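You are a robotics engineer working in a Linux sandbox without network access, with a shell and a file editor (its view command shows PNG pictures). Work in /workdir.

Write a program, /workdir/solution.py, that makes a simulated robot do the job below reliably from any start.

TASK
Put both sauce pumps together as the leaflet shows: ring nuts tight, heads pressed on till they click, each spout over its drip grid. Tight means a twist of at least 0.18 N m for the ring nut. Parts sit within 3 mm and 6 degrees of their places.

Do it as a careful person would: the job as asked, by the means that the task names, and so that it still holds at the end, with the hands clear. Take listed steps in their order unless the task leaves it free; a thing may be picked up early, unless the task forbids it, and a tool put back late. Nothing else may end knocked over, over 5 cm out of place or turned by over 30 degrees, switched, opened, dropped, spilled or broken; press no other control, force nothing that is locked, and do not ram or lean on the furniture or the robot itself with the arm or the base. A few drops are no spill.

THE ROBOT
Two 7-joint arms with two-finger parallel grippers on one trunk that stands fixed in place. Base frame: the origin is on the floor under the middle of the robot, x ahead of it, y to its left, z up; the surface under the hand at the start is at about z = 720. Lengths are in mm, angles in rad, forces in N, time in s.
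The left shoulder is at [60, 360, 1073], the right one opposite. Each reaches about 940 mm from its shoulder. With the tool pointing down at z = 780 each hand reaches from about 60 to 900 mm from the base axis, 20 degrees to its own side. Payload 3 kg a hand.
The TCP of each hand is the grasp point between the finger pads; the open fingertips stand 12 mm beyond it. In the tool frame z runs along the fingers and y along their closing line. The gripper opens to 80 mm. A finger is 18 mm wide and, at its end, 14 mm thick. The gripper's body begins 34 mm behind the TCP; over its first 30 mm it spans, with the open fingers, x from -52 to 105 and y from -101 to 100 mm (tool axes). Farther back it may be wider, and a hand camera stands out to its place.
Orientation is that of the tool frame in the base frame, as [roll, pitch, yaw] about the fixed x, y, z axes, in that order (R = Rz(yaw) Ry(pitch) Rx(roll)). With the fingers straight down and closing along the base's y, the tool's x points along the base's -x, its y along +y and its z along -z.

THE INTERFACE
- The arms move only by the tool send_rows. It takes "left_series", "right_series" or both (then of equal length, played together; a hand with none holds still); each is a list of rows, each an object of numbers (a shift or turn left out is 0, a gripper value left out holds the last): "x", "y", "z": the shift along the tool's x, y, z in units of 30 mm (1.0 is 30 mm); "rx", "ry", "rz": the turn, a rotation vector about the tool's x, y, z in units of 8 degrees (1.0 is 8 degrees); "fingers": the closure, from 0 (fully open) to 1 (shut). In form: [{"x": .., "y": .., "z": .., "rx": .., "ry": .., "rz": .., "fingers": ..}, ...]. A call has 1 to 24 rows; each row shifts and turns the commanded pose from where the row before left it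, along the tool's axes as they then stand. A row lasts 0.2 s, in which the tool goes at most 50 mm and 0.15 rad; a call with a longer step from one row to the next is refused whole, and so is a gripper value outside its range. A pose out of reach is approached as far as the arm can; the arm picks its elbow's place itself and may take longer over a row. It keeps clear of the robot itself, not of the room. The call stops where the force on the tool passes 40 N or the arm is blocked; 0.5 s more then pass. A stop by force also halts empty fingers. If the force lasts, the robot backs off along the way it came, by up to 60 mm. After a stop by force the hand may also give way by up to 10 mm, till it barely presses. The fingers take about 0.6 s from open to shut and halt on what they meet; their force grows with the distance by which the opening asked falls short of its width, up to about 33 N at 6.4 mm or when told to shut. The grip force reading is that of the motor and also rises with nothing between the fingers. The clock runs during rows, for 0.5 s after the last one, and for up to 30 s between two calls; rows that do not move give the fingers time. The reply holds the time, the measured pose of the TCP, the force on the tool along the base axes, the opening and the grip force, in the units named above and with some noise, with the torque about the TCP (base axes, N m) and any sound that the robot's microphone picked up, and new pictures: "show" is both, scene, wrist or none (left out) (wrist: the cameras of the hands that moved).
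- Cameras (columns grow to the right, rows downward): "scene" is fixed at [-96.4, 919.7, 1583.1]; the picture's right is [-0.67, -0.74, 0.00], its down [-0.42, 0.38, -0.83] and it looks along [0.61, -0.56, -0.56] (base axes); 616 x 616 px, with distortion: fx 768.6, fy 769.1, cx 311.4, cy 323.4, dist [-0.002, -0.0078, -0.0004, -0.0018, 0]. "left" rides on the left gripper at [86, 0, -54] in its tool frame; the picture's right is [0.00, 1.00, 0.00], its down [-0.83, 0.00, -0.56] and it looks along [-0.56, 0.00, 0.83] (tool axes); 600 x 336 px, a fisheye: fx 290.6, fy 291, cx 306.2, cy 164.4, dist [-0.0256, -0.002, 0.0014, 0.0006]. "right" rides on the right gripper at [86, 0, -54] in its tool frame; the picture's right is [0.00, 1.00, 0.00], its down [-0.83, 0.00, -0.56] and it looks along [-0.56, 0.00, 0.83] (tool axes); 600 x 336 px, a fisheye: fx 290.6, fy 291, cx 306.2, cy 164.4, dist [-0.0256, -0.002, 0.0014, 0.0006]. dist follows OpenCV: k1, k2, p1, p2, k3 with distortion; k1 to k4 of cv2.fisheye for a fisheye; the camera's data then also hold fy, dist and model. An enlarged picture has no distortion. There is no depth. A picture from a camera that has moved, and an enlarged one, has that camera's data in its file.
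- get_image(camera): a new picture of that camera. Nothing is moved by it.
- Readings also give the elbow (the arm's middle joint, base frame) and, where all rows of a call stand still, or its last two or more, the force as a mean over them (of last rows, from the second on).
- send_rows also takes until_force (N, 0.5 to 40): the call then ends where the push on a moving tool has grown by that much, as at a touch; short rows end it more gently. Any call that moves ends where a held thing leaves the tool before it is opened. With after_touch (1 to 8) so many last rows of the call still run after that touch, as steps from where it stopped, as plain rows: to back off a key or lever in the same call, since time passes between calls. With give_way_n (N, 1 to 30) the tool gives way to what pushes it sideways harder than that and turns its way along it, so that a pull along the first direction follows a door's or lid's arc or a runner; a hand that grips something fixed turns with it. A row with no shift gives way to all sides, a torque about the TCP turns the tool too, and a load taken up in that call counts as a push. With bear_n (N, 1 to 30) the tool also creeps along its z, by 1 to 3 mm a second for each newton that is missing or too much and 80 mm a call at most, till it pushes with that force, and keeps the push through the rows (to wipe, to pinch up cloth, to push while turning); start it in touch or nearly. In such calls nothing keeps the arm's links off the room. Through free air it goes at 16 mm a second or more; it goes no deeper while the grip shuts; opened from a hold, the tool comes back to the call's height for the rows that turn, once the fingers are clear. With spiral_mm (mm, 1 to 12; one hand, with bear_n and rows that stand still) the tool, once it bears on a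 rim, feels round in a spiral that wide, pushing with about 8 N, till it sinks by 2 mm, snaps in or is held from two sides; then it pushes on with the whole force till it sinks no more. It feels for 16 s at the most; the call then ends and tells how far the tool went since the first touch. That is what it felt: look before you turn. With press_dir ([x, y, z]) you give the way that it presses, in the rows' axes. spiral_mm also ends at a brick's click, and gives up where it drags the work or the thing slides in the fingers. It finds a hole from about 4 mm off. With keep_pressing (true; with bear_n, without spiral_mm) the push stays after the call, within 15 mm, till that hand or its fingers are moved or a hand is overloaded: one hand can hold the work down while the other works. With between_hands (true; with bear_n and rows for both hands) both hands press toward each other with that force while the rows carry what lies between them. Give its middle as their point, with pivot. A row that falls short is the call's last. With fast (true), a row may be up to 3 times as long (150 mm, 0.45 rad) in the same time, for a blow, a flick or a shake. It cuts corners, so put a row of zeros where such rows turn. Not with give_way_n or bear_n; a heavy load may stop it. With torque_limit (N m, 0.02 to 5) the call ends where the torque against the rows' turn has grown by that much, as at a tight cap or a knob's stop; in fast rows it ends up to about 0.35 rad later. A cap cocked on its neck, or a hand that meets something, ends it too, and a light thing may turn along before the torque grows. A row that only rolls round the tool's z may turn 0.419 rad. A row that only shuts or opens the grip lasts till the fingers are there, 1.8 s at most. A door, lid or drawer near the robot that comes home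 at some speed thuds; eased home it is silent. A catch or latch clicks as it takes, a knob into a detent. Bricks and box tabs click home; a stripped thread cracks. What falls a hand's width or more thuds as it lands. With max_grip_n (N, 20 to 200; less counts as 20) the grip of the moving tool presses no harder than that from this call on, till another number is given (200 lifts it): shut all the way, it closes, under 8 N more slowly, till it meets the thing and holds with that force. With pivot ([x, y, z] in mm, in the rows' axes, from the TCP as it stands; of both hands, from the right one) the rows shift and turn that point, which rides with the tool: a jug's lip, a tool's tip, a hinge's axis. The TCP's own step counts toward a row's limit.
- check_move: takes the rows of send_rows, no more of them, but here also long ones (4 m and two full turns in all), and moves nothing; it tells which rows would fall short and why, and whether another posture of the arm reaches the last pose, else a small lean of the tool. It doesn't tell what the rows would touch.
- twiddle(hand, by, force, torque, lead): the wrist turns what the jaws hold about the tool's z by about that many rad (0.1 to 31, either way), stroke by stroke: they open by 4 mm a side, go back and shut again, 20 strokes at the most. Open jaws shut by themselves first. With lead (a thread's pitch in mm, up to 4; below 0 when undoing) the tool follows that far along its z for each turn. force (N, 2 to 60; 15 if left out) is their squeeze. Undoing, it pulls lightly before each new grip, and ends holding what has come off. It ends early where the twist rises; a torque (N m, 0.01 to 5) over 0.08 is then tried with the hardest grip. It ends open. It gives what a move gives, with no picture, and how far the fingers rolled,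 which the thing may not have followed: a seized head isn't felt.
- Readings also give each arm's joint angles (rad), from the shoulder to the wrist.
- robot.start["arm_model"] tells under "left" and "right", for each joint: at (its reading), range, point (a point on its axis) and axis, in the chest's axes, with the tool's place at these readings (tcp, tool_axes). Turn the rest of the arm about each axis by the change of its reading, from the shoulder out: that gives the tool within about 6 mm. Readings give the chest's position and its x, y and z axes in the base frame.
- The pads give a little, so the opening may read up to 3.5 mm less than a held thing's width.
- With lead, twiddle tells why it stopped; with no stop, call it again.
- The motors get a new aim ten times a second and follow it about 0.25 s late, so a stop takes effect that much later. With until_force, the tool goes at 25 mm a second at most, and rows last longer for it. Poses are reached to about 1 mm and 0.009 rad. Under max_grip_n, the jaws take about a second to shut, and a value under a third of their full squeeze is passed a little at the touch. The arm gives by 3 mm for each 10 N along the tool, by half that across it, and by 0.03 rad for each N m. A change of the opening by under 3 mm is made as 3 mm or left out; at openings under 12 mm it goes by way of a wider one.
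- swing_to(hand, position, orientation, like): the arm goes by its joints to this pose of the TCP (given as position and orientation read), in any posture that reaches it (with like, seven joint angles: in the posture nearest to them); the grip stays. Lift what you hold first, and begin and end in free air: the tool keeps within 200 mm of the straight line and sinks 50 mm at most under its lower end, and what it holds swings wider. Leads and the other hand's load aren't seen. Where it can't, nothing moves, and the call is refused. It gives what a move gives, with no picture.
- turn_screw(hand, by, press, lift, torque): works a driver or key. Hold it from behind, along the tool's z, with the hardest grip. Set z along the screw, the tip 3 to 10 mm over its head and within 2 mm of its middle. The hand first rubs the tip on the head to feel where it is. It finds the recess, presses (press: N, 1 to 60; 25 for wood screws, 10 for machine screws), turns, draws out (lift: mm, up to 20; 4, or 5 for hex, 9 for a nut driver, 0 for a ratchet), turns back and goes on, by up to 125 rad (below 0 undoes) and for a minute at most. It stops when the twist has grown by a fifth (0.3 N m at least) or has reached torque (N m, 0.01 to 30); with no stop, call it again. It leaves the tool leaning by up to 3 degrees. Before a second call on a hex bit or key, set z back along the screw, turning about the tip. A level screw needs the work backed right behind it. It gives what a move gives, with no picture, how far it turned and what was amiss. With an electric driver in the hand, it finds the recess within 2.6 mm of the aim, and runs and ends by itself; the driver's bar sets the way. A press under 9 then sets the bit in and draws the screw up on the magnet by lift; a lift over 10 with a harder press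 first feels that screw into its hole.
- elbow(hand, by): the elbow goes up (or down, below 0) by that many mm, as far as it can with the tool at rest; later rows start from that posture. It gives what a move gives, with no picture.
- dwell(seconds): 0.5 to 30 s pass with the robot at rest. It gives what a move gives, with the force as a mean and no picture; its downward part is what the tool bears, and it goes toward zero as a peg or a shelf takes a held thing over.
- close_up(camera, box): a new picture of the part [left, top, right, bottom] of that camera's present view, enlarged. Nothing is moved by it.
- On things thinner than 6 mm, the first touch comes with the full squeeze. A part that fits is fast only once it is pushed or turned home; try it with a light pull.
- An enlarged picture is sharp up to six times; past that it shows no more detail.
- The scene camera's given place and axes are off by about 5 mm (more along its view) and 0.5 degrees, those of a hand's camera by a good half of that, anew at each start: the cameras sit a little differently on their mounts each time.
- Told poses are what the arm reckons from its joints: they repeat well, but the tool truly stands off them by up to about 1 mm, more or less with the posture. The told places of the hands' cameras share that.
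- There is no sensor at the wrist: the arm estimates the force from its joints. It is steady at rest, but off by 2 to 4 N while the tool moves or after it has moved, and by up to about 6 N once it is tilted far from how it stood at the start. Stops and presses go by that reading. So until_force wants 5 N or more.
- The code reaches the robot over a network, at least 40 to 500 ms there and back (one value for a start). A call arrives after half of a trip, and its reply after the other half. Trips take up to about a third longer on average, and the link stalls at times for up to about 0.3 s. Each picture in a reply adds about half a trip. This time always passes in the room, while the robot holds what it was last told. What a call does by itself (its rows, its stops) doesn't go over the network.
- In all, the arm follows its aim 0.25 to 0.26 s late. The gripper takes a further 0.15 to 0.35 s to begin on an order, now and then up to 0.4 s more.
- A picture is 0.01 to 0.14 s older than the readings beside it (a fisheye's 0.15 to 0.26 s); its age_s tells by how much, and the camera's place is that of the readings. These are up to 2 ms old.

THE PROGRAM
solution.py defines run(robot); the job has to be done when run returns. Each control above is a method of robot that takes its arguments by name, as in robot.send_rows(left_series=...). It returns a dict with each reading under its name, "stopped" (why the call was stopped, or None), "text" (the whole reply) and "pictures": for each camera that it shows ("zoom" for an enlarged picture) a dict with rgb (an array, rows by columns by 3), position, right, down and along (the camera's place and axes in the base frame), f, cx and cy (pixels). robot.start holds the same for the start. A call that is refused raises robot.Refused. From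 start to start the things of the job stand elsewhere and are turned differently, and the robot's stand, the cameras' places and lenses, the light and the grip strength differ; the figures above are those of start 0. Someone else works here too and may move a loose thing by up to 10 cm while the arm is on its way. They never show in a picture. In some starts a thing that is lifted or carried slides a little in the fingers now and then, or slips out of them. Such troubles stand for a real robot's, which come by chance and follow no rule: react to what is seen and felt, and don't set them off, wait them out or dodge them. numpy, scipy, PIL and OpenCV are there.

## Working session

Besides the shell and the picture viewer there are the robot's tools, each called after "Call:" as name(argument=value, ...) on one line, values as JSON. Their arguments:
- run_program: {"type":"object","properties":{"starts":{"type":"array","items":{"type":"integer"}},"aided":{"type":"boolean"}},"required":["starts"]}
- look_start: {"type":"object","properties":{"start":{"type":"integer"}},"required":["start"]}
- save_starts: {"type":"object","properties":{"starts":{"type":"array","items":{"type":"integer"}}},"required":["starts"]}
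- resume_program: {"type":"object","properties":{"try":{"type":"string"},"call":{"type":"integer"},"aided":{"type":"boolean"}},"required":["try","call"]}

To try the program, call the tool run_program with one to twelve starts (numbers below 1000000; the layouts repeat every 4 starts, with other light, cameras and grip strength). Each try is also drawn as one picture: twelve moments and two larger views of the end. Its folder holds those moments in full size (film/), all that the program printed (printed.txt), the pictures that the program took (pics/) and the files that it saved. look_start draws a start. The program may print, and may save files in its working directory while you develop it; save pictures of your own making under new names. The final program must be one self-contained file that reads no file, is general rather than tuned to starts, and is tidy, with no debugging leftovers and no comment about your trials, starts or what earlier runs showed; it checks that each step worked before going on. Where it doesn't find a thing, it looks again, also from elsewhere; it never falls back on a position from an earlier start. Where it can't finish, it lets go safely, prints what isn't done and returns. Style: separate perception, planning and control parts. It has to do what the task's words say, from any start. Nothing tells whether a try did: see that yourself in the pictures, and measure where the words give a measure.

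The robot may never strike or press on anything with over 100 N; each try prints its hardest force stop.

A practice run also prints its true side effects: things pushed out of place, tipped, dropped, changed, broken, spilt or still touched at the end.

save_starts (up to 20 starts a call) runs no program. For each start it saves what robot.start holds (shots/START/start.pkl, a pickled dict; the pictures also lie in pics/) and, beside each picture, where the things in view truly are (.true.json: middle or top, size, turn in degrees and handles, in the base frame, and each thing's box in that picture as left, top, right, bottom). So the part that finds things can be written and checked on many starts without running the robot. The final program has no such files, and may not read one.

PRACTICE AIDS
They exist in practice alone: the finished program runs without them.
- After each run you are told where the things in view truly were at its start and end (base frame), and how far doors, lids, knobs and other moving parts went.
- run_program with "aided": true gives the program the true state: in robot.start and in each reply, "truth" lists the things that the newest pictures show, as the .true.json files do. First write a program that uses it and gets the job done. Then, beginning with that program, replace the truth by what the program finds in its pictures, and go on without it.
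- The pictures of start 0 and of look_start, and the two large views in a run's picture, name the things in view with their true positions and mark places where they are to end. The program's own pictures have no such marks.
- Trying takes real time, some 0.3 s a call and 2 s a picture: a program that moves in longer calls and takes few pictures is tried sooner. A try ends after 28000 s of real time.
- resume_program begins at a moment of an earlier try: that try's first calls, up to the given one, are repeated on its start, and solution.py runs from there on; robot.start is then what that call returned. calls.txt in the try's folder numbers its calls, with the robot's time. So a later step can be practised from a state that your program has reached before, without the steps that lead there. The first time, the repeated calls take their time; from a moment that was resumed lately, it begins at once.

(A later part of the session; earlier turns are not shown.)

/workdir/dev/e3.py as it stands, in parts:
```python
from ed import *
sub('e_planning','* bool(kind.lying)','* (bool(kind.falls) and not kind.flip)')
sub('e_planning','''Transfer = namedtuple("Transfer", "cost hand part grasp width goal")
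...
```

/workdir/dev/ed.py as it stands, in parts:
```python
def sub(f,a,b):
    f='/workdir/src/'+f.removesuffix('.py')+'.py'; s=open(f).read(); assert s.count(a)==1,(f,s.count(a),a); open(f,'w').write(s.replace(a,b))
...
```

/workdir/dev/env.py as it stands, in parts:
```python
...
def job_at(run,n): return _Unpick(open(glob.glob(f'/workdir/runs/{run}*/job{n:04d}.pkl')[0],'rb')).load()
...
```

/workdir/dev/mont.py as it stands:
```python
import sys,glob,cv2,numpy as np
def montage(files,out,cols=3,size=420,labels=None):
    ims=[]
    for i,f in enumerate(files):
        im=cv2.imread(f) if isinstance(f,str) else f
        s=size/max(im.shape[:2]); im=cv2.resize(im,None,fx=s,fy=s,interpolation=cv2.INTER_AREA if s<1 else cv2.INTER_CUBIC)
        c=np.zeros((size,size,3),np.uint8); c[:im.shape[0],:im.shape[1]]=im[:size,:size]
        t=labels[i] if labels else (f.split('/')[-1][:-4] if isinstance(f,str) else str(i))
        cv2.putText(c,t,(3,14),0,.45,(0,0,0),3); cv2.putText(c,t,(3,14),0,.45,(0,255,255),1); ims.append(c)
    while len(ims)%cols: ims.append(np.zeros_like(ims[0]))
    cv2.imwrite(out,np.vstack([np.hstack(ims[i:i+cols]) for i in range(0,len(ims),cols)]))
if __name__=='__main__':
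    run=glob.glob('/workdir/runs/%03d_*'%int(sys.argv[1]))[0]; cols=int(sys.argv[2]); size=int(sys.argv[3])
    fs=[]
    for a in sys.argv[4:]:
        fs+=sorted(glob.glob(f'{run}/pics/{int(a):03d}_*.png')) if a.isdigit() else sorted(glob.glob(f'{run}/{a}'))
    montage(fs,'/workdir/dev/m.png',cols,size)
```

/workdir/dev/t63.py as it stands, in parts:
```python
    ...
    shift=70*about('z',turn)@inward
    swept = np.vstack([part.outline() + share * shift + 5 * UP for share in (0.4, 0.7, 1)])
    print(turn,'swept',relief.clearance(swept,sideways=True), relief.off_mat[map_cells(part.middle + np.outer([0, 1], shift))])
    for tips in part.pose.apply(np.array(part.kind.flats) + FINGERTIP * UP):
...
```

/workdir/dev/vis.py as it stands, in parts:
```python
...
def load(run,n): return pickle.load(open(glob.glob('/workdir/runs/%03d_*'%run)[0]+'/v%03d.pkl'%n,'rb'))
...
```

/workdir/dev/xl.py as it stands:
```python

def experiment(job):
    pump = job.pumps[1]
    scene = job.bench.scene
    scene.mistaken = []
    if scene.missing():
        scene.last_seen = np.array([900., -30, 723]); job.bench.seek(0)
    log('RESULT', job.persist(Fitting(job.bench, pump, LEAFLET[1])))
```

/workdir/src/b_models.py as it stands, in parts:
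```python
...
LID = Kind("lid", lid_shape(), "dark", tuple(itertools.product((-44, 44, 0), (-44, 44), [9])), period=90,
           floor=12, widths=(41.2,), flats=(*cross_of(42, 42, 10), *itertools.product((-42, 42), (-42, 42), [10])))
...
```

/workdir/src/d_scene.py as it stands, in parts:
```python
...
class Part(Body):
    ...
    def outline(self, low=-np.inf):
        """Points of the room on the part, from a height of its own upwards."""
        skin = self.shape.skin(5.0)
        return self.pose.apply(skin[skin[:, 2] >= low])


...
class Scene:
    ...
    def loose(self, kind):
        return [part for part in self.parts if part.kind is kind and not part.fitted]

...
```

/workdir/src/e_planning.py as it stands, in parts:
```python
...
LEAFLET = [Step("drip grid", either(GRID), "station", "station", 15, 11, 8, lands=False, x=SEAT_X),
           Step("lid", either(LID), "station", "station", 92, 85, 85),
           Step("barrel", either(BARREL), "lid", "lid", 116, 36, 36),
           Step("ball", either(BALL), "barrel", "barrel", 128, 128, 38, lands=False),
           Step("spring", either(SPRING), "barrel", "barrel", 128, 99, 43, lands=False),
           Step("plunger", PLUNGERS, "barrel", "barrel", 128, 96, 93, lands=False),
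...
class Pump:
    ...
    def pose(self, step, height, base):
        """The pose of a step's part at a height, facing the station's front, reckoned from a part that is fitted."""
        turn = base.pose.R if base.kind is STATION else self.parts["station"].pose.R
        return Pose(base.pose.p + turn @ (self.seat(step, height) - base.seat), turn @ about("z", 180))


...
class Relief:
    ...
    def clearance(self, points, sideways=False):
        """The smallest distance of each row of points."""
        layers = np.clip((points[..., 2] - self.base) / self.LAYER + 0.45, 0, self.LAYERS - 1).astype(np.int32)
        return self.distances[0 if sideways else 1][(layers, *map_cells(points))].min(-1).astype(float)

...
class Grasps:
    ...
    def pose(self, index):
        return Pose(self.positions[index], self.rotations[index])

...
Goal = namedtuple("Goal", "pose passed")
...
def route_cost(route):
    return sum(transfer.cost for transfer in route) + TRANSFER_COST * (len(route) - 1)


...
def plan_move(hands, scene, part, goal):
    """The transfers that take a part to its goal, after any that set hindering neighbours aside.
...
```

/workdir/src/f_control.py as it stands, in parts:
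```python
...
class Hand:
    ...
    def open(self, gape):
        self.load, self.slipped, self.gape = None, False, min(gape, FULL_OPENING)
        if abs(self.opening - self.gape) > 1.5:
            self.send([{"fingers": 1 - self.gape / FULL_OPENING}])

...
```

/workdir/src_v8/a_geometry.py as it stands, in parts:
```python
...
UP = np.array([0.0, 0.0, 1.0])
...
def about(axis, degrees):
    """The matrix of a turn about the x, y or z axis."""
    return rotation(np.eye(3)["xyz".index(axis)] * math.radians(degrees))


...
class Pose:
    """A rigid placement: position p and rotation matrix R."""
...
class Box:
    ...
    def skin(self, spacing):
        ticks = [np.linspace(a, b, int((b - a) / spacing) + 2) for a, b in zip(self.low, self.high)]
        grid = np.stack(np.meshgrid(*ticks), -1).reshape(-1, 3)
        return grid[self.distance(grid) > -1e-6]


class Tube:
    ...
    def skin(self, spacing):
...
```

View /workdir/dev/m.png

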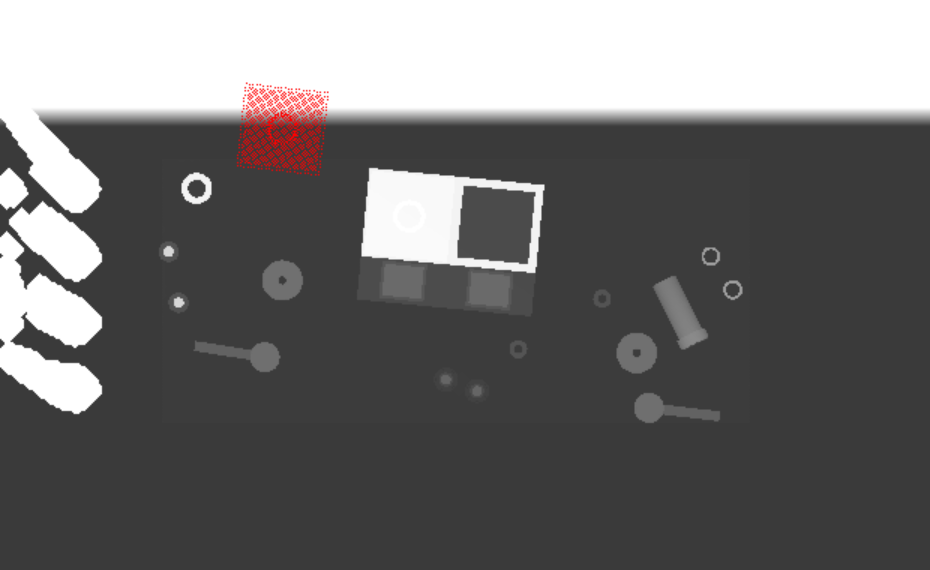

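```bash
cd /workdir; cat src/d_scene.py
```

```text
# ======================================================================================
# PERCEPTION 2: finding the things on the bench and keeping track of them
# ======================================================================================

BENCH_AREA, BENCH_Z = ((540, -260), (1000, 660)), 722.0
MAP_ORIGIN, MAP_SIZE, MAP_CELL = np.array([380.0, -440.0]), (380, 620), 2.0
CLUTTER_HEIGHT, MAT_THICKNESS = 110.0, 3.0
GOOD_MATCH, FIRM_MATCH, CLEAR_MATCH, DOUBT = 0.4, 0.52, 0.62, 0.1


class Part(Body):
    """A thing of some kind. Once it is fitted, it has a seat in the station's frame and rides on the station."""

    def __init__(self, kind, pose):
        super().__init__(kind.shape, pose)
        self.kind, self.seat = kind, np.zeros(3) if kind is STATION else None

    @property
    def fitted(self):
        return self.seat is not None

    @property
    def upright(self):
        return self.pose.lean < 45

    @property
    def on_side(self):
        return 45 <= self.pose.lean < 135

    @property
    def period(self):
        """The turn about the upright (degrees) after which it looks the same; 0 if any will do."""
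        return 360 if self.on_side else self.kind.period

    @property
    def crown(self):
        """The point over its middle that is level with its top."""
        return np.append(self.middle[:2], self.outline()[:, 2].max())

    def outline(self, low=-np.inf):
        """Points of the room on the part, from a height of its own upwards."""
        skin = self.shape.skin(5.0)
        return self.pose.apply(skin[skin[:, 2] >= low])


def overlap(one, other):
    """Whether two bodies would fill the same room."""
    return any(b.shape.distance(b.pose.local(np.vstack([a.pose.apply(a.shape.skin(8.0)), a.middle]))).min() < -2.5
               for a, b in ((one, other), (other, one)))


def yaw_step(kind):
    """A turn (degrees) that moves the kind's rim by a few millimetres."""
    return 270 / (kind.shape.extent + np.linalg.norm(kind.shape.middle[:2]))


def settle_on_edges(part, views, others, reach):
    """Fits a part that stands within reach of where it is thought to, and returns the match."""
    height = part.pose.p[2]
    for step in [step for step in (3.0, 1.0) if step < reach]:
        shares = np.arange(-2, 3) * step / 4 if part.period else [0]
        search(part, views, others, lattice(reach, reach, 0, step=step), step,
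               [about("z", share * yaw_step(part.kind)) for share in shares], part.middle)
        reach = step + 1
    refine(part, views, others, stiffness((5, 5, 0.5), (0.02, 0.02, 5 if part.period else 0.02)), pivot=part.middle)
    score = match(part, views, others)
    part.pose = part.pose.at_height(height)
    return score


def lean_on_edges(part, views, others, floor):
    """Fits a part that may have come to rest askew, with its trunk above the floor, and returns the match."""
    sight, skin = unit(views[-1].camera.p - part.middle), part.shape.skin()
    trunk = skin[np.linalg.norm(skin[:, :2], axis=1) < 30]
    for tilt, step in ((7, 3.0), (2.5, 1.0)):
        turns = [rotation(np.radians(vector)) for vector in lattice(2 * tilt, 2 * tilt, 0, step=tilt)]
        search(part, views, others, lattice(*[3 * step] * 3, step=step), step, turns, part.middle)
        part.pose = part.pose.shifted(sight / sight[2] * max(floor - part.pose.apply(trunk)[:, 2].min(), 0))
    refine(part, views, others, stiffness((3, 3, 3), (3, 3, 3)), pivot=part.middle)
    return match(part, views, others) * (part.pose.apply(trunk)[:, 2].min() > floor - 2)


def sightings(kind, stance, views, others, places, tolerance=3.0):
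    """Parts of this kind that the views show in that stance at any of the places, with their matches."""
    period, guesses = Part(kind, stance).period, []
    yaws = np.arange(0, period, 1.5 * yaw_step(kind)) if period else [0]
    if kind.even and period:
        yaws = yaws[np.abs(yaws - 180) <= 90]
    for other in others:
        places = places[other.shape.distance(other.pose.local(places + 5 * UP)) > 3]
    for pose in (Pose(R=about("z", yaw)) @ stance for yaw in yaws):
        left = places
        for point in pose.apply(kind.core):
            left = left[tint_share(views, kind.tint, left + point) > 0.3]
        tiles = np.unique(left // 60, axis=0, return_inverse=True)[1].ravel()
        for tile in (left[tiles == index] for index in np.unique(tiles)):
            guess = Part(kind, pose.shifted(tile.mean(0)))
            guesses.append((search(guess, views, [], tile - tile.mean(0), tolerance), guess))
    tried, found = [], []
    for _, guess in best_first(guesses):
        if len(tried) < 6 and not any(guess.pose.distance(pose) < 12 for pose in tried):
            if not any(overlap(guess, other) for other in others):
                tried.append(guess.pose)
                found.append((settle_on_edges(guess, views, others, 2 * tolerance), guess))
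    return found


def best_first(found):
    return sorted(found, key=lambda pair: -pair[0])


def places_within(low, high, height, step=3.0):
    return np.append((np.add(low, high)) / 2, height) + lattice(*np.subtract(high, low) / 2, 0, step=step)


def align_on_fingers(views, opening):
    """Shifts a camera's mount till the finger pads show where they are, and returns the match."""
    mount, shape = views[0].mount, pad_shape(opening)
    poses = [(view.tool, view.screens) for view in views]
    for view in views:
        view.tool, view.screens = Pose(), []
    pads = Body(shape, Pose())
    search(pads, views, [], lattice(12, 9, 12, step=0.75), 0.8)
    refine(pads, views, [], stiffness((9, 9, 9), (0.001,) * 3), reaches=(0.6, 0.4, 0.3))
    score = match(pads, views, [])
    for view, (tool, screens) in zip(views, poses):
        view.tool, view.screens = tool, screens
    mount.p = mount.p - pads.pose.p
    return score


def calibrate(parts, views, anchors, reaches):
    """Fits the parts' places, the mat's height and the cameras' mounts to all views at once.

    anchors are pairs of a mount and the pose that it is held near."""
    mounts = [mount for mount, _ in anchors]
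    slot = {id(item): slice(6 * index, 6 * index + 6) for index, item in enumerate(mounts + views + parts)}
    size = 6 * len(slot) + 1
    for reach in reaches:
        matrix, pull = np.zeros((size, size)), np.zeros(size)
        priors = [(mount, stiffness((0.4,) * 3, (0.3,) * 3), offset_from(anchor, mount)) for mount, anchor in anchors]
        priors += [(view, stiffness((0.4,) * 3, (0.04,) * 3), offset_from(view.screens[0].pose, view.tool))
                   for view in views]
        priors += [(part, stiffness((5, 5, 0.01), (0.001, 0.001, 5 if part.kind.period else 0.001)), np.zeros(6))
                   for part in parts]
        for item, prior, offset in priors:
            matrix[slot[id(item)], slot[id(item)]] += prior
            pull[slot[id(item)]] -= prior @ offset
        matrix[-1, -1] += 0.1
        for part, view in itertools.product(parts, views):
            points, gaps, directions, precision = view.misfit(part, parts, reach)
            by_hand = -leverage(points, directions, view.tool.p)
            rows = np.c_[leverage(points, directions, part.pose.p), by_hand,
                         by_hand @ np.kron(np.eye(2), view.tool.R), directions[:, 2]]
            columns = np.r_[slot[id(part)], slot[id(view)], slot[id(view.mount)], size - 1]
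            matrix[np.ix_(columns, columns)] += rows.T @ (rows * precision[:, None])
            pull[columns] += rows.T @ (gaps * precision)
        step = np.linalg.solve(matrix, pull)
        for mount in mounts:
            moved = nudged(mount, step[slot[id(mount)]])
            mount.p, mount.R = moved.p, moved.R
        for view in views:
            view.tool = nudged(view.tool, step[slot[id(view)]])
        for part in parts:
            part.pose = nudged(part.pose, step[slot[id(part)]]).raised(step[-1])


def map_cells(points):
    """The indices of the bench map's cells under the points."""
    cells = ((points[..., :2] - MAP_ORIGIN) / MAP_CELL + 0.5).astype(np.int32)
    return np.clip(cells[..., 0], 0, MAP_SIZE[0] - 1), np.clip(cells[..., 1], 0, MAP_SIZE[1] - 1)


def map_points(height):
    cells = np.indices(MAP_SIZE).reshape(2, -1).T
    return np.c_[MAP_ORIGIN + MAP_CELL * cells, np.full(len(cells), height)]


def map_ground(views, bodies, height):
    """The ground's heights without the known things: 0 on the bare mat, less beside it, a little more where
    something flat covers it, and much on coloured clutter beside it and on the leaflet's stand behind it."""
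    points = map_points(height)
    coarse = points.reshape(*MAP_SIZE, 3)[::2, ::2]

    def shares(tint):
        share = tint_share(views, tint, coarse.reshape(-1, 3), bodies).reshape(coarse.shape[:2])
        return np.kron(share, np.ones((2, 2)))

    mat, gaudy = shares("mat"), shares("gaudy")
    regions, _ = ndimage.label(ndimage.binary_opening(mat > 0.4, iterations=3))
    sizes = np.bincount(regions.ravel())[1:]
    cells = np.argwhere(np.isin(regions, 1 + np.flatnonzero(sizes > 0.1 * sizes.max())))
    outline = np.zeros(MAP_SIZE, np.uint8)
    cv2.fillConvexPoly(outline, cv2.boxPoints(cv2.minAreaRect(cells[:, ::-1].astype(np.float32))).astype(np.int32), 1)
    covered = ndimage.binary_opening((mat >= 0) & (mat < 0.3), iterations=3)
    ground = np.where(outline > 0, 0.5 * covered, -1.0)
    gaudy[:cells[:, 0].min()] = 0
    clutter = ndimage.binary_opening(gaudy > 0.5, iterations=4) & ~ndimage.binary_dilation(outline, iterations=10)
    ground[ndimage.binary_dilation(clutter, iterations=4)] = CLUTTER_HEIGHT
    behind = (np.arange(MAP_SIZE[0]) - cells[:, 0].max()) * MAP_CELL - 45
    return np.where(behind[:, None] > 0, np.maximum(ground, 4 * behind[:, None]), ground)


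class Scene:
    """What is known of the bench: the station, the parts, the cups in which the balls wait, and the ground.

    astray tells that the station may have been moved; mistaken are the parts that were not where they seemed to be;
    mishaps are the tool's poses at which something has gone wrong."""

    def __init__(self):
        self.station, self.parts, self.cups, self.ground = None, [], [], None
        self.last_seen, self.astray, self.mistaken, self.mishaps = None, False, [], []

    @property
    def height(self):
        return BENCH_Z if self.station is None else self.station.pose.p[2]

    @property
    def area(self):
        """The corners of the mat with a border round it."""
        mat = MAP_ORIGIN + MAP_CELL * np.argwhere(self.ground == 0)
        return mat.min(0) - 25, mat.max(0) + 45

    def bodies(self, *without):
        return [body for body in [self.station] + self.parts + self.cups if body is not None and body not in without]

    def heights(self, bodies, ground):
        """A map of how high above the mat the bodies stand on that ground."""
        heights = ground.copy()
        for body in bodies:
            points = body.pose.apply(body.shape.skin(1.4))
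            np.maximum.at(heights, map_cells(points), points[:, 2] - self.height)
        return heights

    def loose(self, kind):
        return [part for part in self.parts if part.kind is kind and not part.fitted]

    def missing(self):
        """The kinds of which not all are known, with how many."""
        counts = [(kind, count - sum(part.kind is kind for part in self.parts)) for kind, count in INVENTORY]
        return [(STATION, 1)] * self.astray + [(kind, count) for kind, count in counts if count > 0]

    def forget(self, part):
        """Takes note that the station or a part has gone from its place."""
        self.last_seen = np.append(part.pose.p[:2], self.height)
        if part is self.station:
            self.astray = True
        else:
            self.parts.remove(part)
            self.mistaken.append(part)

    def plausible(self, part, score):
        """Whether a part is clear of the others and of clutter, and not where one has seemed to be time and again.

        A part that shows clearly may have pushed loose ones aside."""
        doubts = sum(other.kind is part.kind and other.pose.distance(part.pose) < 8 for other in self.mistaken)
        movable = [other for other in self.parts if not other.fitted and other.kind is not part.kind]
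        others = self.bodies(*movable) if score > CLEAR_MATCH else self.bodies()
        clear = self.ground[map_cells(part.middle)] < 1 and not any(overlap(part, other) for other in others)
        return doubts < 2 and clear

    def find_station(self, views, low, high):
        loose = [part for part in self.parts if not part.fitted]
        found = best_first(sightings(STATION, Pose(), views, loose, places_within(low, high, self.height, 6.0), 5.0))
        if found and found[0][0] > GOOD_MATCH:
            self.station = self.station or found[0][1]
            self.put(self.station, found[0][1].pose)
            self.astray = False

    def fallen(self, kind, views, low, high):
        """Sightings of a kind of part in any stance: on the mat, leaning on another part, or on the station.

        The less likely its place, the better it has to match."""
        fixed = [self.station] + [part for part in self.parts if part.fitted]
        places, found = places_within(low, high, self.height), []
        ledges = self.heights(fixed, np.zeros(MAP_SIZE))[map_cells(places)]
        perches = (places + ledges[:, None] * UP)[(ledges > 0) & (ledges < STATION_TOP + 8)]
        for stance in kind.stances:
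            found += [(score - 0.15, part) for score, part in sightings(kind, stance, views, self.bodies(), perches)]
            found += sightings(kind, stance, views, self.bodies(), places[ledges == 0])
        if not any(score > CLEAR_MATCH for score, _ in found):
            low_places = (places + ledges[:, None] / 2 * UP)[ledges < 2 * APRON_TOP]
            for stance in kind.stances:
                for _, part in sightings(kind, stance, views, fixed[1:] + self.loose(kind), low_places):
                    found.append((lean_on_edges(part, views, self.bodies(), self.height - MAT_THICKNESS) - 0.1, part))
        for score, part in best_first(found)[:3]: note("sighting", part, views[-1], self.bodies(), part.pose, score)  #dev
        return found

    def admit(self, found, doubt=0.0):
        """Adds those of the sighted parts that are missing, if their matches leave no such doubt."""
        for score, part in best_first(found):
            if part.kind in dict(self.missing()) and score > part.kind.sure + doubt and self.plausible(part, score):
                self.parts.append(part)
                if part.kind is BALL and abs(part.pose.p[2] - self.height - BALL.stand) < 0.5:
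                    self.cups.append(Body(BALL_CUP, part.pose))

    def recover(self, views, low, high):
        """Adds what has gone missing and shows beyond doubt between two corners, and returns all sightings."""
        if self.astray:
            self.find_station(views, low, high)
        if self.astray:
            return []
        found = [pair for kind, _ in self.missing() for pair in self.fallen(kind, views, low, high)]
        self.admit(found, DOUBT)
        return found

    def discover(self, views, anchors):
        """Finds the station and the parts in views of the whole bench, and calibrates the cameras on them."""
        if self.station is None:
            self.find_station(views, *BENCH_AREA)
            if self.station is None:
                return
            calibrate([self.station], views, anchors, (4, 3, 2, 1.5, 1))
            self.ground = map_ground(views, self.bodies(), self.height)
        for kind in [kind for kind, _ in INVENTORY] * 2:
            if kind in dict(self.missing()):
                places = places_within(*self.area, self.height)
                self.admit(sightings(kind, kind.stances[0], views, self.bodies(), places))
        calibrate([self.station] + self.parts, views, anchors, (1.5, 1, 0.8))
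        self.ground = map_ground(views, self.bodies(), self.height)

    def label_tint(self, views, side):
        """The colour of the label on that side of the station."""
        points = [(LABEL_X, side * WELL_Y + y, LABEL_Z + z) for y in (-30, 0, 30) for z in (-14, 14)]
        return max(SAUCE_TINTS, key=lambda tint: tint_share(views, tint, self.station.pose.apply(points)).mean())

    def put(self, part, pose):
        """Gives a part a new pose; all that is fitted to the station goes along with it."""
        motion, part.pose = pose @ part.pose.inverse(), pose
        for rider in [other for other in self.parts if other.fitted and part is self.station]:
            rider.pose = motion @ rider.pose


# ======================================================================================
# PERCEPTION 3: close looks at parts in the hand and on the station
# ======================================================================================


def fit_held(body, view, others, reach, spin):
    """Fits a held body that may have slid and swung between the pads by up to reach, and returns the match."""
    tool, anchor = view.tool, body.pose
    axes = np.c_[np.cross(tool.R[:, 1], anchor.axis), tool.R[:, 1], anchor.axis]
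    if not reach:
        refine(body, [view], others, stiffness((1.5, 0.7, 1.0), (0.3, 0.7, spin), axes), anchor, tool.p)
        return match(body, [view], others)
    for step in (3.0, 1.0):
        swings = np.arange(-int(reach / step), int(reach / step) + 1) * step / max(body.shape.extent * 1.5, 30)
        search(body, [view], others, lattice(reach, 1, reach, step=step) @ tool.R.T, step,
               [rotation(tool.R[:, 1] * angle) for angle in swings], tool.p)
        reach = step + 0.1
    prior = stiffness((8, 0.7, 8), (0.5, 10, 2 * spin), axes)
    refine(body, [view], others, prior, anchor, tool.p, reaches=(0.8, 0.6, 0.4, 0.3, 0.3))
    return match(body, [view], others)


def find_in_hand(part, view, others, reach):
    """Fits a held part and returns the match. It counts as having slid only if the view is clear about that."""
    trials = []
    for shape, slide in itertools.product(part.kind.looks or [part.shape], (0, reach)):
        body = Body(shape, part.pose)
        score = fit_held(body, view, others, slide, 2 if part.kind.period else 0.01)
        if not slide or score > FIRM_MATCH:
            trials.append((score - 0.1 * bool(slide), body.pose))
    score, part.pose = max(trials, key=lambda trial: trial[0])
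    return score


def refit(part, views, scene, reach):
    """The pose at which views show the station or a part fitted to it, within reach of the known one, and the match."""
    others, trials, step = scene.bodies(part), [], 1.2 if part.kind is STATION else 0.8
    prior = stiffness((reach / 2, reach / 2, 0.7), (0.02, 0.02, 60 / part.shape.extent if part.kind.period else 0.02))
    for afar in {False, reach > 2}:
        probe = Body(part.shape, part.pose)
        if afar:
            search(probe, views, others, lattice(reach, reach, 0, step=step), step)
        refine(probe, views, others, prior, part.pose, reaches=(1.5 * step, step, 0.5, 0.35, 0.3))
        trials.append((match(probe, views, others) - 0.03 * afar, probe.pose))
    score, pose = max(trials, key=lambda trial: trial[0])
    return pose, score


def find_near(part, place, view, others):
    """Fits a part that may be a centimetre off its place and askew, and returns the match."""
    trials, top = [], place.apply(part.shape.height * UP)
    for stages in ([(1.6, 0.8)], [(8, 1.6), (1.2, 0.6)]):
        part.pose = place
        for reach, step in stages:
            shares = np.arange(-3, 4) * step / 3 if part.period else [0]
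            search(part, [view], others, lattice(reach, reach, reach, step=step), step,
                   [about("z", share * yaw_step(part.kind)) for share in shares])
        refine(part, [view], others, stiffness((3, 3, 3), (2, 2, 5 if part.period else 0.02)), place, top)
        trials.append((match(part, [view], others) - 0.03 * len(trials), part.pose))
    score, part.pose = max(trials, key=lambda trial: trial[0])
    return score


def evidence(body, score, view, others):
    """The length of the body's edges that a view shows, weighed by how well they match."""
    return (score - GOOD_MATCH) * view.edges(body, others, 1.5)[2].sum()


def find_standing(part, view, scene, reach):
    """Fits a part that stands on the mat, or else beside it, askew on its edge or the other way up.

    Returns the match."""
    others = scene.bodies(part)
    trials = [(settle_on_edges(part, [view], others, reach), part.pose)]
    if trials[0][0] < 0.75:
        trials.append((lean_on_edges(part, [view], others, scene.height - MAT_THICKNESS) - 0.15, part.pose))
    score, part.pose = max(trials, key=lambda trial: trial[0])
    if part.kind.flip and not part.on_side:
        twin = Part(part.kind, trials[0][1] @ part.kind.flip)
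        rival = settle_on_edges(twin, [view], others, 2)
        note("flipped %.2f %.2f  %.0f %.0f" % (score, rival, evidence(part, score, view, others), evidence(twin, rival, view, others)))  #dev
        if rival > FIRM_MATCH and evidence(twin, rival, view, others) > 1.15 * evidence(part, score, view, others):
            score, part.pose = rival, twin.pose
    return score


def sits_at(part, place, view):
    """Whether a part is at its place; a view tells less along its line of sight than across it."""
    top = part.shape.height * UP
    offset, sight = part.pose.apply(top) - place.apply(top), unit(part.middle - view.camera.p)
    along = offset @ sight
    note("offset", offset.round(1), "across %.1f along %.1f yaw %.1f lean %.1f" % (np.linalg.norm(offset - along * sight), along, wrap(part.pose.yaw - place.yaw), part.pose.lean))  #dev
    straight = abs(wrap(part.pose.yaw - place.yaw)) < 3 and part.pose.lean < 4
    return straight and np.linalg.norm(offset - along * sight) < 2.5 and abs(along) < 6


def seen_in_bore(barrel, view, image, radius, heights):
    """An image's median over what the view shows of some rings in the barrel; not a number if it shows none."""
    rings = barrel.pose.apply(np.vstack([along_ring(z * UP, radius, *np.eye(3)[:2], 1.0, 1)[:, :3] for z in heights]))
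    shown = rings[view.sees(rings, [barrel])]
    return np.median(sample(image, view.project(shown))) if len(shown) else math.nan


def holds_ball(barrel, view):
    """Whether the ball covers the valve's hole, which else shows much lighter than the bore's floor round it."""
    hole, floor = (seen_in_bore(barrel, view, view.rgb.mean(2) + 1, radius, [4]) for radius in (2, 10.5))
    note("hole %.2f" % (hole / floor))  #dev
    return hole < 1.3 * floor


def holds_spring(barrel, view):
    """Whether the spring's coils make the bore look ribbed below the smooth wall of its upper part."""
    ribbing = np.sqrt(np.linalg.norm(view.slant, axis=2))
    coils = seen_in_bore(barrel, view, ribbing, 11.7, range(40, 57))
    wall = seen_in_bore(barrel, view, ribbing, 12.6, range(64, 80))
    note("coil %.2f" % (coils / wall))  #dev
    return coils > 1.25 * wall
```

```bash
cd /workdir; ls runs/039_start11 | head -30; ls runs/039_start11/film; ls runs/039_start8 | grep -v '^[ojpv]'
```

```text
calls.txt
film
film.png
job0031.pkl
job0067.pkl
job0098.pkl
job0209.pkl
job0536.pkl
job0571.pkl
job0606.pkl
job0719.pkl
job0758.pkl
job0869.pkl
job0904.pkl
job0944.pkl
log.txt
o0035_1.jpg
o0035_1.pkl
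o0040_2.jpg
o0040_2.pkl
o0048_3.jpg
o0048_3.pkl
o0048_4.jpg
o0048_4.pkl
o0053_5.jpg
o0053_5.pkl
o0053_6.jpg
o0053_6.pkl
o0057_7.jpg
o0057_7.pkl
00_0s.png
01_58s.png
02_104s.png
03_154s.png
04_228s.png
05_324s.png
06_496s.png
07_679s.png
08_847s.png
09_990s.png
10_1218s.png
11_1368s.png
calls.txt
film
film.png
log.txt
solution.py
survey0037.pkl
```

View /workdir/runs/039_start11/film.png

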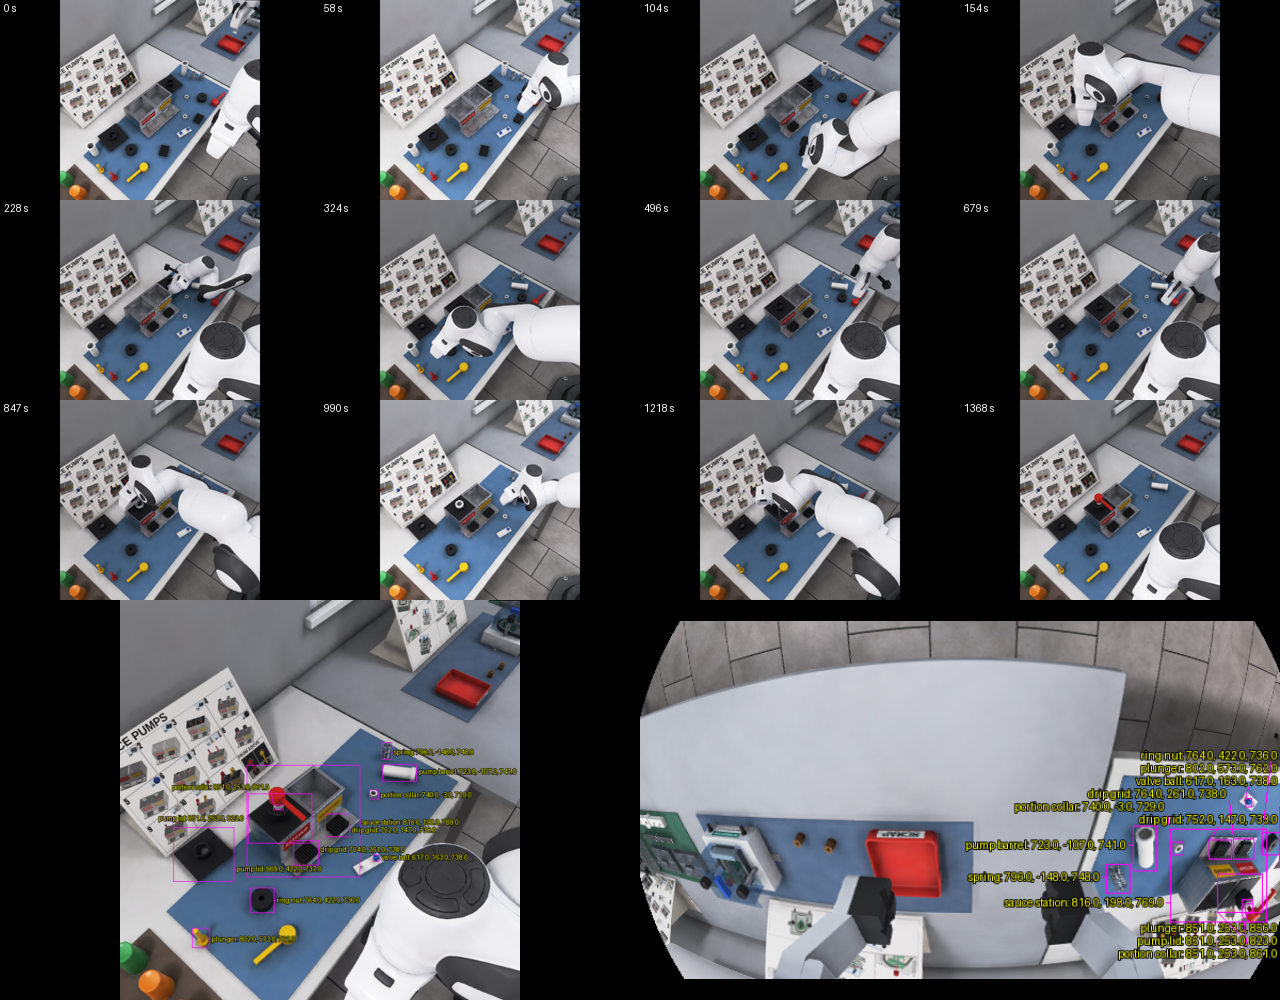

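```bash
cd /workdir/dev; cat moved.py; python3 moved.py 2>&1 | tail -40; python3 - <<'E'
import json,glob
for s in range(4):
    t=json.load(open(glob.glob(f'/workdir/shots/{s}/pics/*scene*.true.json')[0]))
    print(s,[(x['name'],x.get('centre'),x.get('size')) for x in t['things'] if 'lid' in x['name'] or 'leaf' in x['name'] or 'station' in x['name'] or 'card' in x['name']])
E
```

```text
import glob,re,numpy as np
arr=lambda s:np.array([float(x) for x in s.split()])
for f in sorted(glob.glob('/workdir/runs/0[1-9]*/log.txt')):
    L=open(f).read().split('\n'); prev=None
    for i,l in enumerate(L):
        m=re.search(r'SETBACK the (.*) is not where it was',l)
        if m:
            c=[re.search(r'confirm .*? (-?[\d.]+) at \[(.*?)\] moved \[(.*?)\]',x) for x in L[:i] if 'confirm '+m[1] in x]
            if not c: continue
            p=arr(c[-1][2])-arr(c[-1][3])
            s=[re.search(r'sighting .*? (-?[\d.]+) at \[(.*?)\].*lean ([\d.]+)',x) for x in L[i:i+80] if 'sighting '+m[1] in x]
            s=[x for x in s if x and float(x[1])>.5]
            if s:
                q=arr(s[0][2]); d=q-p
                r=min(np.hypot(q[0]-60,q[1]-y) for y in(360,-360))
                if 15<np.hypot(*d[:2])<110: print(f.split('/')[-2],m[1],p[:2].round(),'->',q[:2].round(),'d',d[:2].round(),'lean',s[0][3],'reach %.0f'%r, '(after %s)'%prev[0] if prev and i-prev[1]<60 else '')
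        if 'SETBACK' in l: prev=(l.split('SETBACK')[1][:30],i)
019_start1 drip grid [609.  67.] -> [585.  19.] d [-24. -48.] lean 0.0 reach 626 
020_start26 portion collar [589. 190.] -> [611. 156.] d [ 22. -35.] lean 0.0 reach 587 
020_start26 portion collar [612. 154.] -> [587. 193.] d [-25.  38.] lean 0.0 reach 553 (after  the portion collar is not whe)
020_start27 drip grid [642. 326.] -> [585. 379.] d [-56.  53.] lean 0.0 reach 526 
021_start21 ring nut [741. 411.] -> [807. 381.] d [ 67. -30.] lean 0.0 reach 748 
021_start25 red head [604. -47.] -> [ 607. -110.] d [  3. -63.] lean 0.0 reach 602 (after  the portion collar slipped ou)
021_start31 portion collar [742.  -3.] -> [733. -63.] d [ -8. -60.] lean 0.0 reach 736 
027_start41 drip grid [638. 274.] -> [671. 318.] d [34. 44.] lean 0.0 reach 613 
027_start46 drip grid [621.  87.] -> [682.  11.] d [ 61. -76.] lean 0.0 reach 713 
030_start52 red head [619. -65.] -> [ 689. -123.] d [ 69. -59.] lean 0.0 reach 672 
032_start61 lid [843. -30.] -> [886. -80.] d [ 42. -50.] lean 0.0 reach 872 
039_start10 drip grid [621.  86.] -> [691.  34.] d [ 70. -52.] lean 0.0 reach 710 
039_start11 lid [881. 427.] -> [966. 422.] d [86. -4.] lean 0.0 reach 909 
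039_start4 lid [864. 408.] -> [859. 378.] d [ -5. -30.] lean 0.0 reach 799 
039_start5 drip grid [637. 273.] -> [585. 330.] d [-52.  57.] lean 0.0 reach 526 
039_start7 portion collar [674. 108.] -> [678.  85.] d [  4. -23.] lean 0.0 reach 676 (after  dropped on purpose)
039_start7 drip grid [675. 144.] -> [691. 198.] d [16. 54.] lean 0.0 reach 652 (after  the portion collar is not whe)
039_start7 barrel [652.  25.] -> [628. -18.] d [-24. -43.] lean 87.5 reach 663 (after  the fingers met something bes)
039_start8 lid [865. -30.] -> [931. -29.] d [66.  1.] lean 0.0 reach 932 (after  dropped on purpose)
039_start9 yellow head [606. 296.] -> [647. 370.] d [41. 74.] lean 0.0 reach 587 (after  dropped on purpose)
0 [('sauce station', [767.0, 184.0, 769.0], [232.0, 174.0, 92.0]), ('pump lid', [864.0, 407.0, 738.0], [110.0, 110.0, 31.0]), ('pump lid', [866.0, -31.0, 738.0], [110.0, 110.0, 31.0])]
1 [('sauce station', [790.0, 208.0, 769.0], [232.0, 174.0, 92.0]), ('pump lid', [845.0, 405.0, 738.0], [110.0, 110.0, 31.0]), ('pump lid', [844.0, -31.0, 738.0], [110.0, 110.0, 31.0])]
2 [('sauce station', [820.0, 188.0, 769.0], [232.0, 174.0, 92.0]), ('pump lid', [890.0, 416.0, 738.0], [110.0, 110.0, 31.0]), ('pump lid', [879.0, -42.0, 738.0], [110.0, 110.0, 31.0])]
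3 [('sauce station', [816.0, 198.0, 769.0], [232.0, 174.0, 92.0]), ('pump lid', [881.0, 426.0, 738.0], [110.0, 110.0, 31.0]), ('pump lid', [871.0, -20.0, 738.0], [110.0, 110.0, 31.0])]
```

```bash
cd /workdir; cat src/h_job.py
```

```text
# ======================================================================================
# CONTROL 3: fitting a part
# ======================================================================================

TIGHT_TORQUE, STOP_TORQUE = 0.25, 0.38
LEAST_TURN, TEST_TURN, MOST_STROKES = 800, 24, 26


class Fitting:
    """One step of the leaflet on one pump, from fetching the part to checking its place."""

    def __init__(self, bench, pump, step):
        self.bench, self.scene, self.pump, self.step = bench, bench.scene, pump, step
        self.guide, self.fast, self.turned = pump.parts[step.guide], False, 0
        self.hand = self.part = self.transfer = self.spin = self.landing = None

    def carry_out(self):
        if self.step.name in self.pump.parts:
            self.take_hold_again()
        elif not self.bring():
            return self.check()
        self.fasten()
        self.bench.let_go(self.hand, self.part)
        self.check()

    def bring(self):
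        """Brings the part to its stop, and returns whether it is still held; it may have fallen the last of the way."""
        self.fetch()
        try:
            self.line_up()
            self.insert()
        except Slip:
            if np.linalg.norm((self.part.pose.p - self.place(0, self.guide).p)[:2]) > 15:
                raise
            self.hand.open(self.hand.gape)
            self.part.pose = self.place(self.step.stop, self.guide)
        held, self.hand.load, self.landing = self.hand.load is not None, None, self.part.pose @ self.transfer.grasp
        self.part.pose = self.place(self.step.rest, self.guide)
        self.part.seat = self.pump.seat(self.step, self.step.rest)
        self.pump.parts[self.step.name] = self.part
        return held

    def place(self, height, base):
        return self.pump.pose(self.step, height, base) @ self.spin

    def over(self, height):
        """The tool's pose that has the load on its way in, at that height."""
        return self.hand.holding(self.place(height, self.guide))

    def fetch(self):
        passed = [self.guide] if self.step.guide == "plunger" else []
        goal = Goal(self.pump.pose(self.step, self.step.stop, self.guide), passed)
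        self.transfer = self.bench.fetch(self.step.kinds[self.pump.tint], goal)
        self.hand, self.part = self.transfer.hand, self.transfer.part
        self.spin = goal.pose.inverse() @ self.transfer.goal
        self.bench.target, self.fast, self.turned = self.transfer.goal @ self.transfer.grasp, not self.step.fastened, 0

    def see_guide(self, views, reach):
        """Corrects the guide's place from views, and returns whether they show it."""
        pose, score = refit(self.guide, views, self.scene, reach)
        note("guide", Part(self.guide.kind, pose), views[-1], self.scene.bodies(self.guide), self.guide.pose, score)  #dev
        if score > GOOD_MATCH:
            self.scene.put(self.guide, pose.at_height(self.guide.pose.p[2]))
        return score > GOOD_MATCH

    def line_up(self):
        """Brings the part over its way in, seeing both in the same pictures from ever nearer."""
        hand, mouth, seen, views = self.hand, self.step.mouth, False, []
        self.bench.travel(hand, self.over(mouth + 70))
        for gap in (70, 38, 8):
            hand.trim(self.over(mouth + gap), 1.2 if gap < 70 else 3)
            both = np.vstack([self.part.outline(), self.guide.outline(self.guide.shape.height - 30)])
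            view = hand.photograph(None if gap == 70 or self.guide is self.scene.station else both)
            self.bench.check_load(hand, view, 9 if gap == 70 else 6)
            view.screens.append(Body(self.part.shape, self.part.pose))
            views.append(view)
            seen |= self.see_guide(views[-2:], 2 if seen else 6)
            if gap < 70 and not seen:
                self.scene.forget(self.scene.station)
                raise Setback(f"the {self.guide.kind.name} does not show where it should")
            self.check_room()
        hand.trim(self.over(mouth + 3))

    def check_room(self):
        """Makes sure that the hand can still take the part to its stop, if that has slid in the fingers."""
        slide, passed = self.hand.hold @ self.transfer.grasp, [self.guide] * (self.step.guide == "plunger")
        if slide.distance(Pose()) > 3 or slide.angle(Pose()) > 4:
            if hand_cost(self.hand, self.over(self.step.stop), Relief(self.scene, self.part, *passed)) == np.inf:
                raise Setback(f"the {self.part.kind.name} has slid too far in the fingers")

    def lower(self):
        """Lowers the part, slowly where it may touch, and returns whether it got to its stop."""
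        hand, step = self.hand, self.step
        legs = [(step.mouth - 6, 1.0), (step.stop + 5, 3.0)] if step.mouth - step.stop > 12 else []
        legs.append((step.stop - 5 * step.lands, 1.0))
        touched = any(hand.feel(self.over(height), pace)
                      for height, pace in legs if self.over(height).p[2] < hand.pose.p[2])
        if not touched and hand.pose.p[2] > self.over(step.stop + 1).p[2]:
            touched = hand.feel(self.over(step.stop), 1.0)
        short = hand.pose.p[2] - self.over(step.stop).p[2]
        note("lowered", step.name, touched, "short %.1f" % short, hand.force)  #dev
        return short < (3.5 if step.lands else 2.2)

    def insert(self):
        """Takes the part down to its stop, feeling round for the way in if it catches."""
        if not self.lower():
            self.hand.press(8, spiral_mm=3)
            self.scene.put(self.guide, self.guide.pose.shifted((self.hand.pose.p - self.over(0).p) * [1, 1, 0]))
            if not self.lower():
                raise Setback(f"the {self.part.kind.name} does not go to its place")

    def take_hold_again(self):
        """Grips the part once more as it was gripped when it landed."""
        self.hand.open(self.transfer.width + 2 * FINGER_PLAY)
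        self.bench.travel(self.hand, self.landing.raised(50))
        self.hand.trim(self.landing.raised(35))
        if self.hand.feel(self.landing.raised(-2), 3.0):
            raise Setback(f"the fingers met something beside the {self.part.kind.name}")

    def fasten(self):
        if self.step.fastened:
            self.hand.shut(self.transfer.width, FULL_GRIP)
        if self.part.kind is NUT:
            self.screw_down()
        elif self.part.kind in HEADS.values():
            self.press_on()

    def screw_down(self):
        """Turns the nut down with a light grip, which slips before the thread is strained.

        Once the nut seems tight, slow turns with the full grip have to bear that out."""
        hand, centre, start, signs = self.hand, self.part.pose.p, self.landing, 0
        hand.press(5, rows=3)
        for stroke in range(MOST_STROKES):
            new_signs = self.twist(centre, TEST_TURN, 1) if signs else self.twist(centre, NUT.stroke, 6)
            signs = signs + new_signs if new_signs and self.turned > LEAST_TURN else 0
            self.fast = signs >= 4
            if self.fast:
                return
            hand.orbit(start.turned(about("z", wrap(hand.pose.yaw - start.yaw)), centre), start, centre, 6)
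            if not stroke:
                start = self.deepest(start)
            hand.trim(start, 0.9)
            hand.shut(self.transfer.width, FULL_GRIP if signs else LIGHT_GRIP)
        raise Setback("the ring nut does not come tight")

    def deepest(self, pose):
        """The pose, lowered till the open hand's palm nearly touches the plunger's stem."""
        self.hand.feel(pose.raised(-6), 0.5)
        note("deepest", self.hand.pose.p[2] - self.scene.height, pose.p[2] - self.scene.height)  #dev
        return pose.at_height(self.hand.pose.p[2] + 0.4)

    def twist(self, centre, turn, pace):
        """Turns the nut on and lets it go. Returns 2 if its torque stopped the hand, 1 if that was high, else 0."""
        hand, start = self.hand, self.hand.aim
        stopped = hand.orbit(start, start.turned(about("z", -turn), centre), centre, pace, torque_limit=STOP_TORQUE)
        self.turned, torque = self.turned + turn, hand.moment[2]
        hand.open(hand.gape)
        note("twist", turn, "%.2f - %.2f" % (torque, hand.moment[2]))  #dev
        return 2 if stopped else int(torque - hand.moment[2] > TIGHT_TORQUE)

    def press_on(self):
        """Turns the spout to the front and presses the head ever harder, till it clicks; else it is taken off again."""
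        hand, error = self.hand, wrap(self.place(0, self.guide).yaw - self.part.pose.yaw)
        if abs(error) > 2:
            hand.move(hand.pose.turned(about("z", error), self.part.pose.p))
        hand.clicked = self.fast
        for force in (12, 18, 24, 30, 30):
            if not hand.clicked:
                hand.press(force, rows=5)
        if not hand.clicked:
            hand.glide([hand.pose.raised(-10)], 0.5)
        note("clicked", hand.clicked, hand.pose.p[2] - self.landing.p[2])  #dev
        hand.press(3, rows=3)
        self.fast = hand.clicked or hand.feel(hand.pose.raised(25), 1.0, force=25)
        if not self.fast:
            self.undo()
            hand.load = self.part
            raise Setback("the head does not click")

    def undo(self):
        """Takes note that the part is not fitted after all."""
        del self.pump.parts[self.step.name]
        self.part.seat = None

    def review(self, view):
        """Whether a view shows the part, and whether at its place, measured from the datum in the same picture."""
        part, known = self.part, self.pump.parts[self.step.datum]
        datum = Part(known.kind, known.pose)
        datum.seat, (datum.pose, score) = known.seat, refit(known, [view], self.scene, 6)
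        note("datum", datum, view, self.scene.bodies(known), known.pose, score)  #dev
        if known is self.scene.station and score > 0.75:
            self.scene.put(known, datum.pose.at_height(known.pose.p[2]))
        if part.kind in (BALL, SPRING):
            seen = score > GOOD_MATCH and (holds_ball if part.kind is BALL else holds_spring)(datum, view)
            return seen, seen
        place = self.place(self.step.rest, datum if score > GOOD_MATCH else known)
        score = find_near(part, place, view, self.scene.bodies())
        note("review", part, view, self.scene.bodies(), place, score)  #dev
        return score > GOOD_MATCH, score > FIRM_MATCH and sits_at(part, place, view)

    def check(self):
        """Looks at the part, from several sides if need be. If it is amiss, the step is set up to be done again."""
        hand, part, datum, sights, found = self.hand, self.part, self.pump.parts[self.step.datum], [], None
        inside = part.kind in (BALL, SPRING)
        for span in (190, 150, 240):
            if inside:
                self.bench.look_at(hand, datum.pose.apply(80 * UP), slant=10 * (part.kind is SPRING), span=span - 40)
            else:
                self.bench.look_at(hand, part.middle, slant=45, span=span + 50 * (datum.kind is STATION), avoid=sights)
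            shown = datum.outline(80) if inside else np.vstack([part.outline(), datum.outline(datum.shape.height - 30)])
            view = hand.photograph(None if datum.kind is STATION else shown)
            seen, right = self.review(view)
            found, part.pose = part.pose if seen else found, self.place(self.step.rest, self.guide)
            if right and self.fast:
                return
            sights.append(unit(part.middle - view.camera.p))
        part.pose = found or part.pose
        if not found or not self.step.fastened:
            self.undo()
        if not found:
            self.scene.forget(part)
        raise Setback(f"the {part.kind.name} is not seen at its place")


# ======================================================================================
# THE JOB
# ======================================================================================

ATTEMPTS = 10


class Job:
    """The leaflet's steps in their order, each on both pumps."""

    def __init__(self, robot):
        self.bench, self.pumps = Bench(robot), []

    def find_pumps(self):
        views, scene = self.bench.survey(), self.bench.scene
        if scene.station is None:
            raise Setback("the sauce station is nowhere to be seen")
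        self.pumps = [Pump(scene.station, side, scene.label_tint(views, side)) for side in (1, -1)]

    def persist(self, fitting):
        """Carries a step out, taking it up anew after each setback, and returns whether it is done."""
        self.bench.scene.mishaps = []
        for attempt in range(ATTEMPTS):
            try:
                if attempt:
                    self.bench.free_hands()
                    self.bench.seek(SURVEY_TURNS[(attempt - 1) % len(SURVEY_TURNS)])
                fitting.carry_out()
                return True
            except Setback as setback:
                note("SETBACK", setback)  #dev
                if self.bench.target and not isinstance(setback, Slip):
                    self.bench.scene.mishaps.append(self.bench.target)
                print(f"{fitting.step.name} of the {fitting.pump.tint} pump: {setback}")
        self.bench.free_hands()
        return False

    def work(self):
        """Takes each pump as far as it will go."""
        if not self.pumps:  #dev
            self.find_pumps()  #dev
        self.find_pumps()  #final
        for step, pump in itertools.product(LEAFLET, self.pumps):
            checkpoint(self) if pump.to_do[:1] == [step] else 0  #dev
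            if pump.to_do[:1] == [step] and self.persist(Fitting(self.bench, pump, step)):
                pump.to_do.remove(step)
        checkpoint(self)  #dev

    def withdraw(self):
        """Lets go of everything and takes the hands clear."""
        if any(pump.to_do for pump in self.pumps):
            self.bench.free_hands()
        for hand in self.bench.hands:
            self.bench.park(hand)

    def report(self):
        left = [f"{step.name} of the {pump.tint} pump" for pump in self.pumps for step in pump.to_do]
        if left or not self.pumps:
            return "Not done: " + (", ".join(left) or "everything") + "."
        return "Both pumps are put together."


def run(robot):
    job = Job(robot)
    for phase in (job.work, job.withdraw):
        try:
            phase()
        except Setback as setback:
            print(f"Stopped: {setback}.")
    print(job.report())
```

```bash
cd /workdir/dev; python3 - <<'E'
from ed import *
sub('e_planning','''    swept = np.vstack([part.outline() + share * shift + 5 * UP for share in (0.4, 0.7, 1)])
''','''    skin = part.outline() + 5 * UP
    swept = np.vstack([skin[relief.clearance(skin[:, None]) > 0] + share * shift for share in (0.4, 0.7, 1)])
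''')
E
cat ed.py; cat > t64.py <<'E'
from env import *
job=job_at('039_start11',209); sc=job.bench.scene; hands=job.bench.hands
def show(part,pump):
    t=time.time(); goal=Goal(pump.pose(LEAFLET[1],85,sc.station),[])
    r=plan_move(hands,sc,part,goal)
    print(part.pose.p.round(),'route %.1f'%route_cost(r),[(T.way,T.part.kind.name[-6:],T.hand.side,(T.part.pose@T.grasp).p.round(),round((T.part.pose@T.grasp@Pose(R=about('x',180))).lean),(T.goal.p-T.part.pose.p).round()) for T in r] if route_cost(r)<1e9 else '','%.1fs'%(time.time()-t))
part=sc.loose(LID)[0]; show(part,job.pumps[1])
E
python3 t64.py
```

```text
def sub(f,a,b):
    f='/workdir/src/'+f.removesuffix('.py')+'.py'; s=open(f).read(); assert s.count(a)==1,(f,s.count(a),a); open(f,'w').write(s.replace(a,b))
def cut(f,start,end,new):
    f='/workdir/src/'+f.removesuffix('.py')+'.py'; s=open(f).read(); i=s.index(start); j=s.index(end,i) if end else len(s); open(f,'w').write(s[:i]+new+s[j:])
[966. 422. 723.] route 54.0 [('carry', 'barrel', 'left', array([888., 537., 819.]), 25, array([-236., -497.,    0.])), ('rub', 'lid', 'left', array([923., 467., 755.]), 35, array([-70.,  -5.,   0.]))] 7.1s
```

```bash
cd /workdir; python3 dev/build.py 039_start11 209 dev/xl.py; cat dev/build.py | head -40
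```

```text
2622 lines
import glob,sys,re
# build.py | build.py final | build.py + extra.py | build.py RUN CALL [extra.py]
src=''.join(open(f).read() for f in sorted(glob.glob('/workdir/src/[a-y]_*.py')))
a=sys.argv[1:]
if a[:1]==['final']:
    src=''.join(l for l in src.splitlines(True) if not l.rstrip().endswith('#dev')).replace('  #final','')
else:
    src=''.join(l for l in src.splitlines(True) if not l.rstrip().endswith('#final'))
    res=None; extra=open(a[-1]).read() if a and a[-1].endswith('.py') else ''
    if a and a[0]!='+':
        res=glob.glob(f'/workdir/runs/{a[0]}*/job{int(a[1]):04d}.pkl')[0]
    src+=open('/workdir/dev/tail.py').read()+extra+f'\nRESUME={res!r}\nRESUME_CODE={"experiment(job)" if "def experiment" in extra else None!r}\n'
open('/workdir/solution.py','w').write(src); compile(src,'s','exec'); print(len(src.splitlines()),'lines')
```

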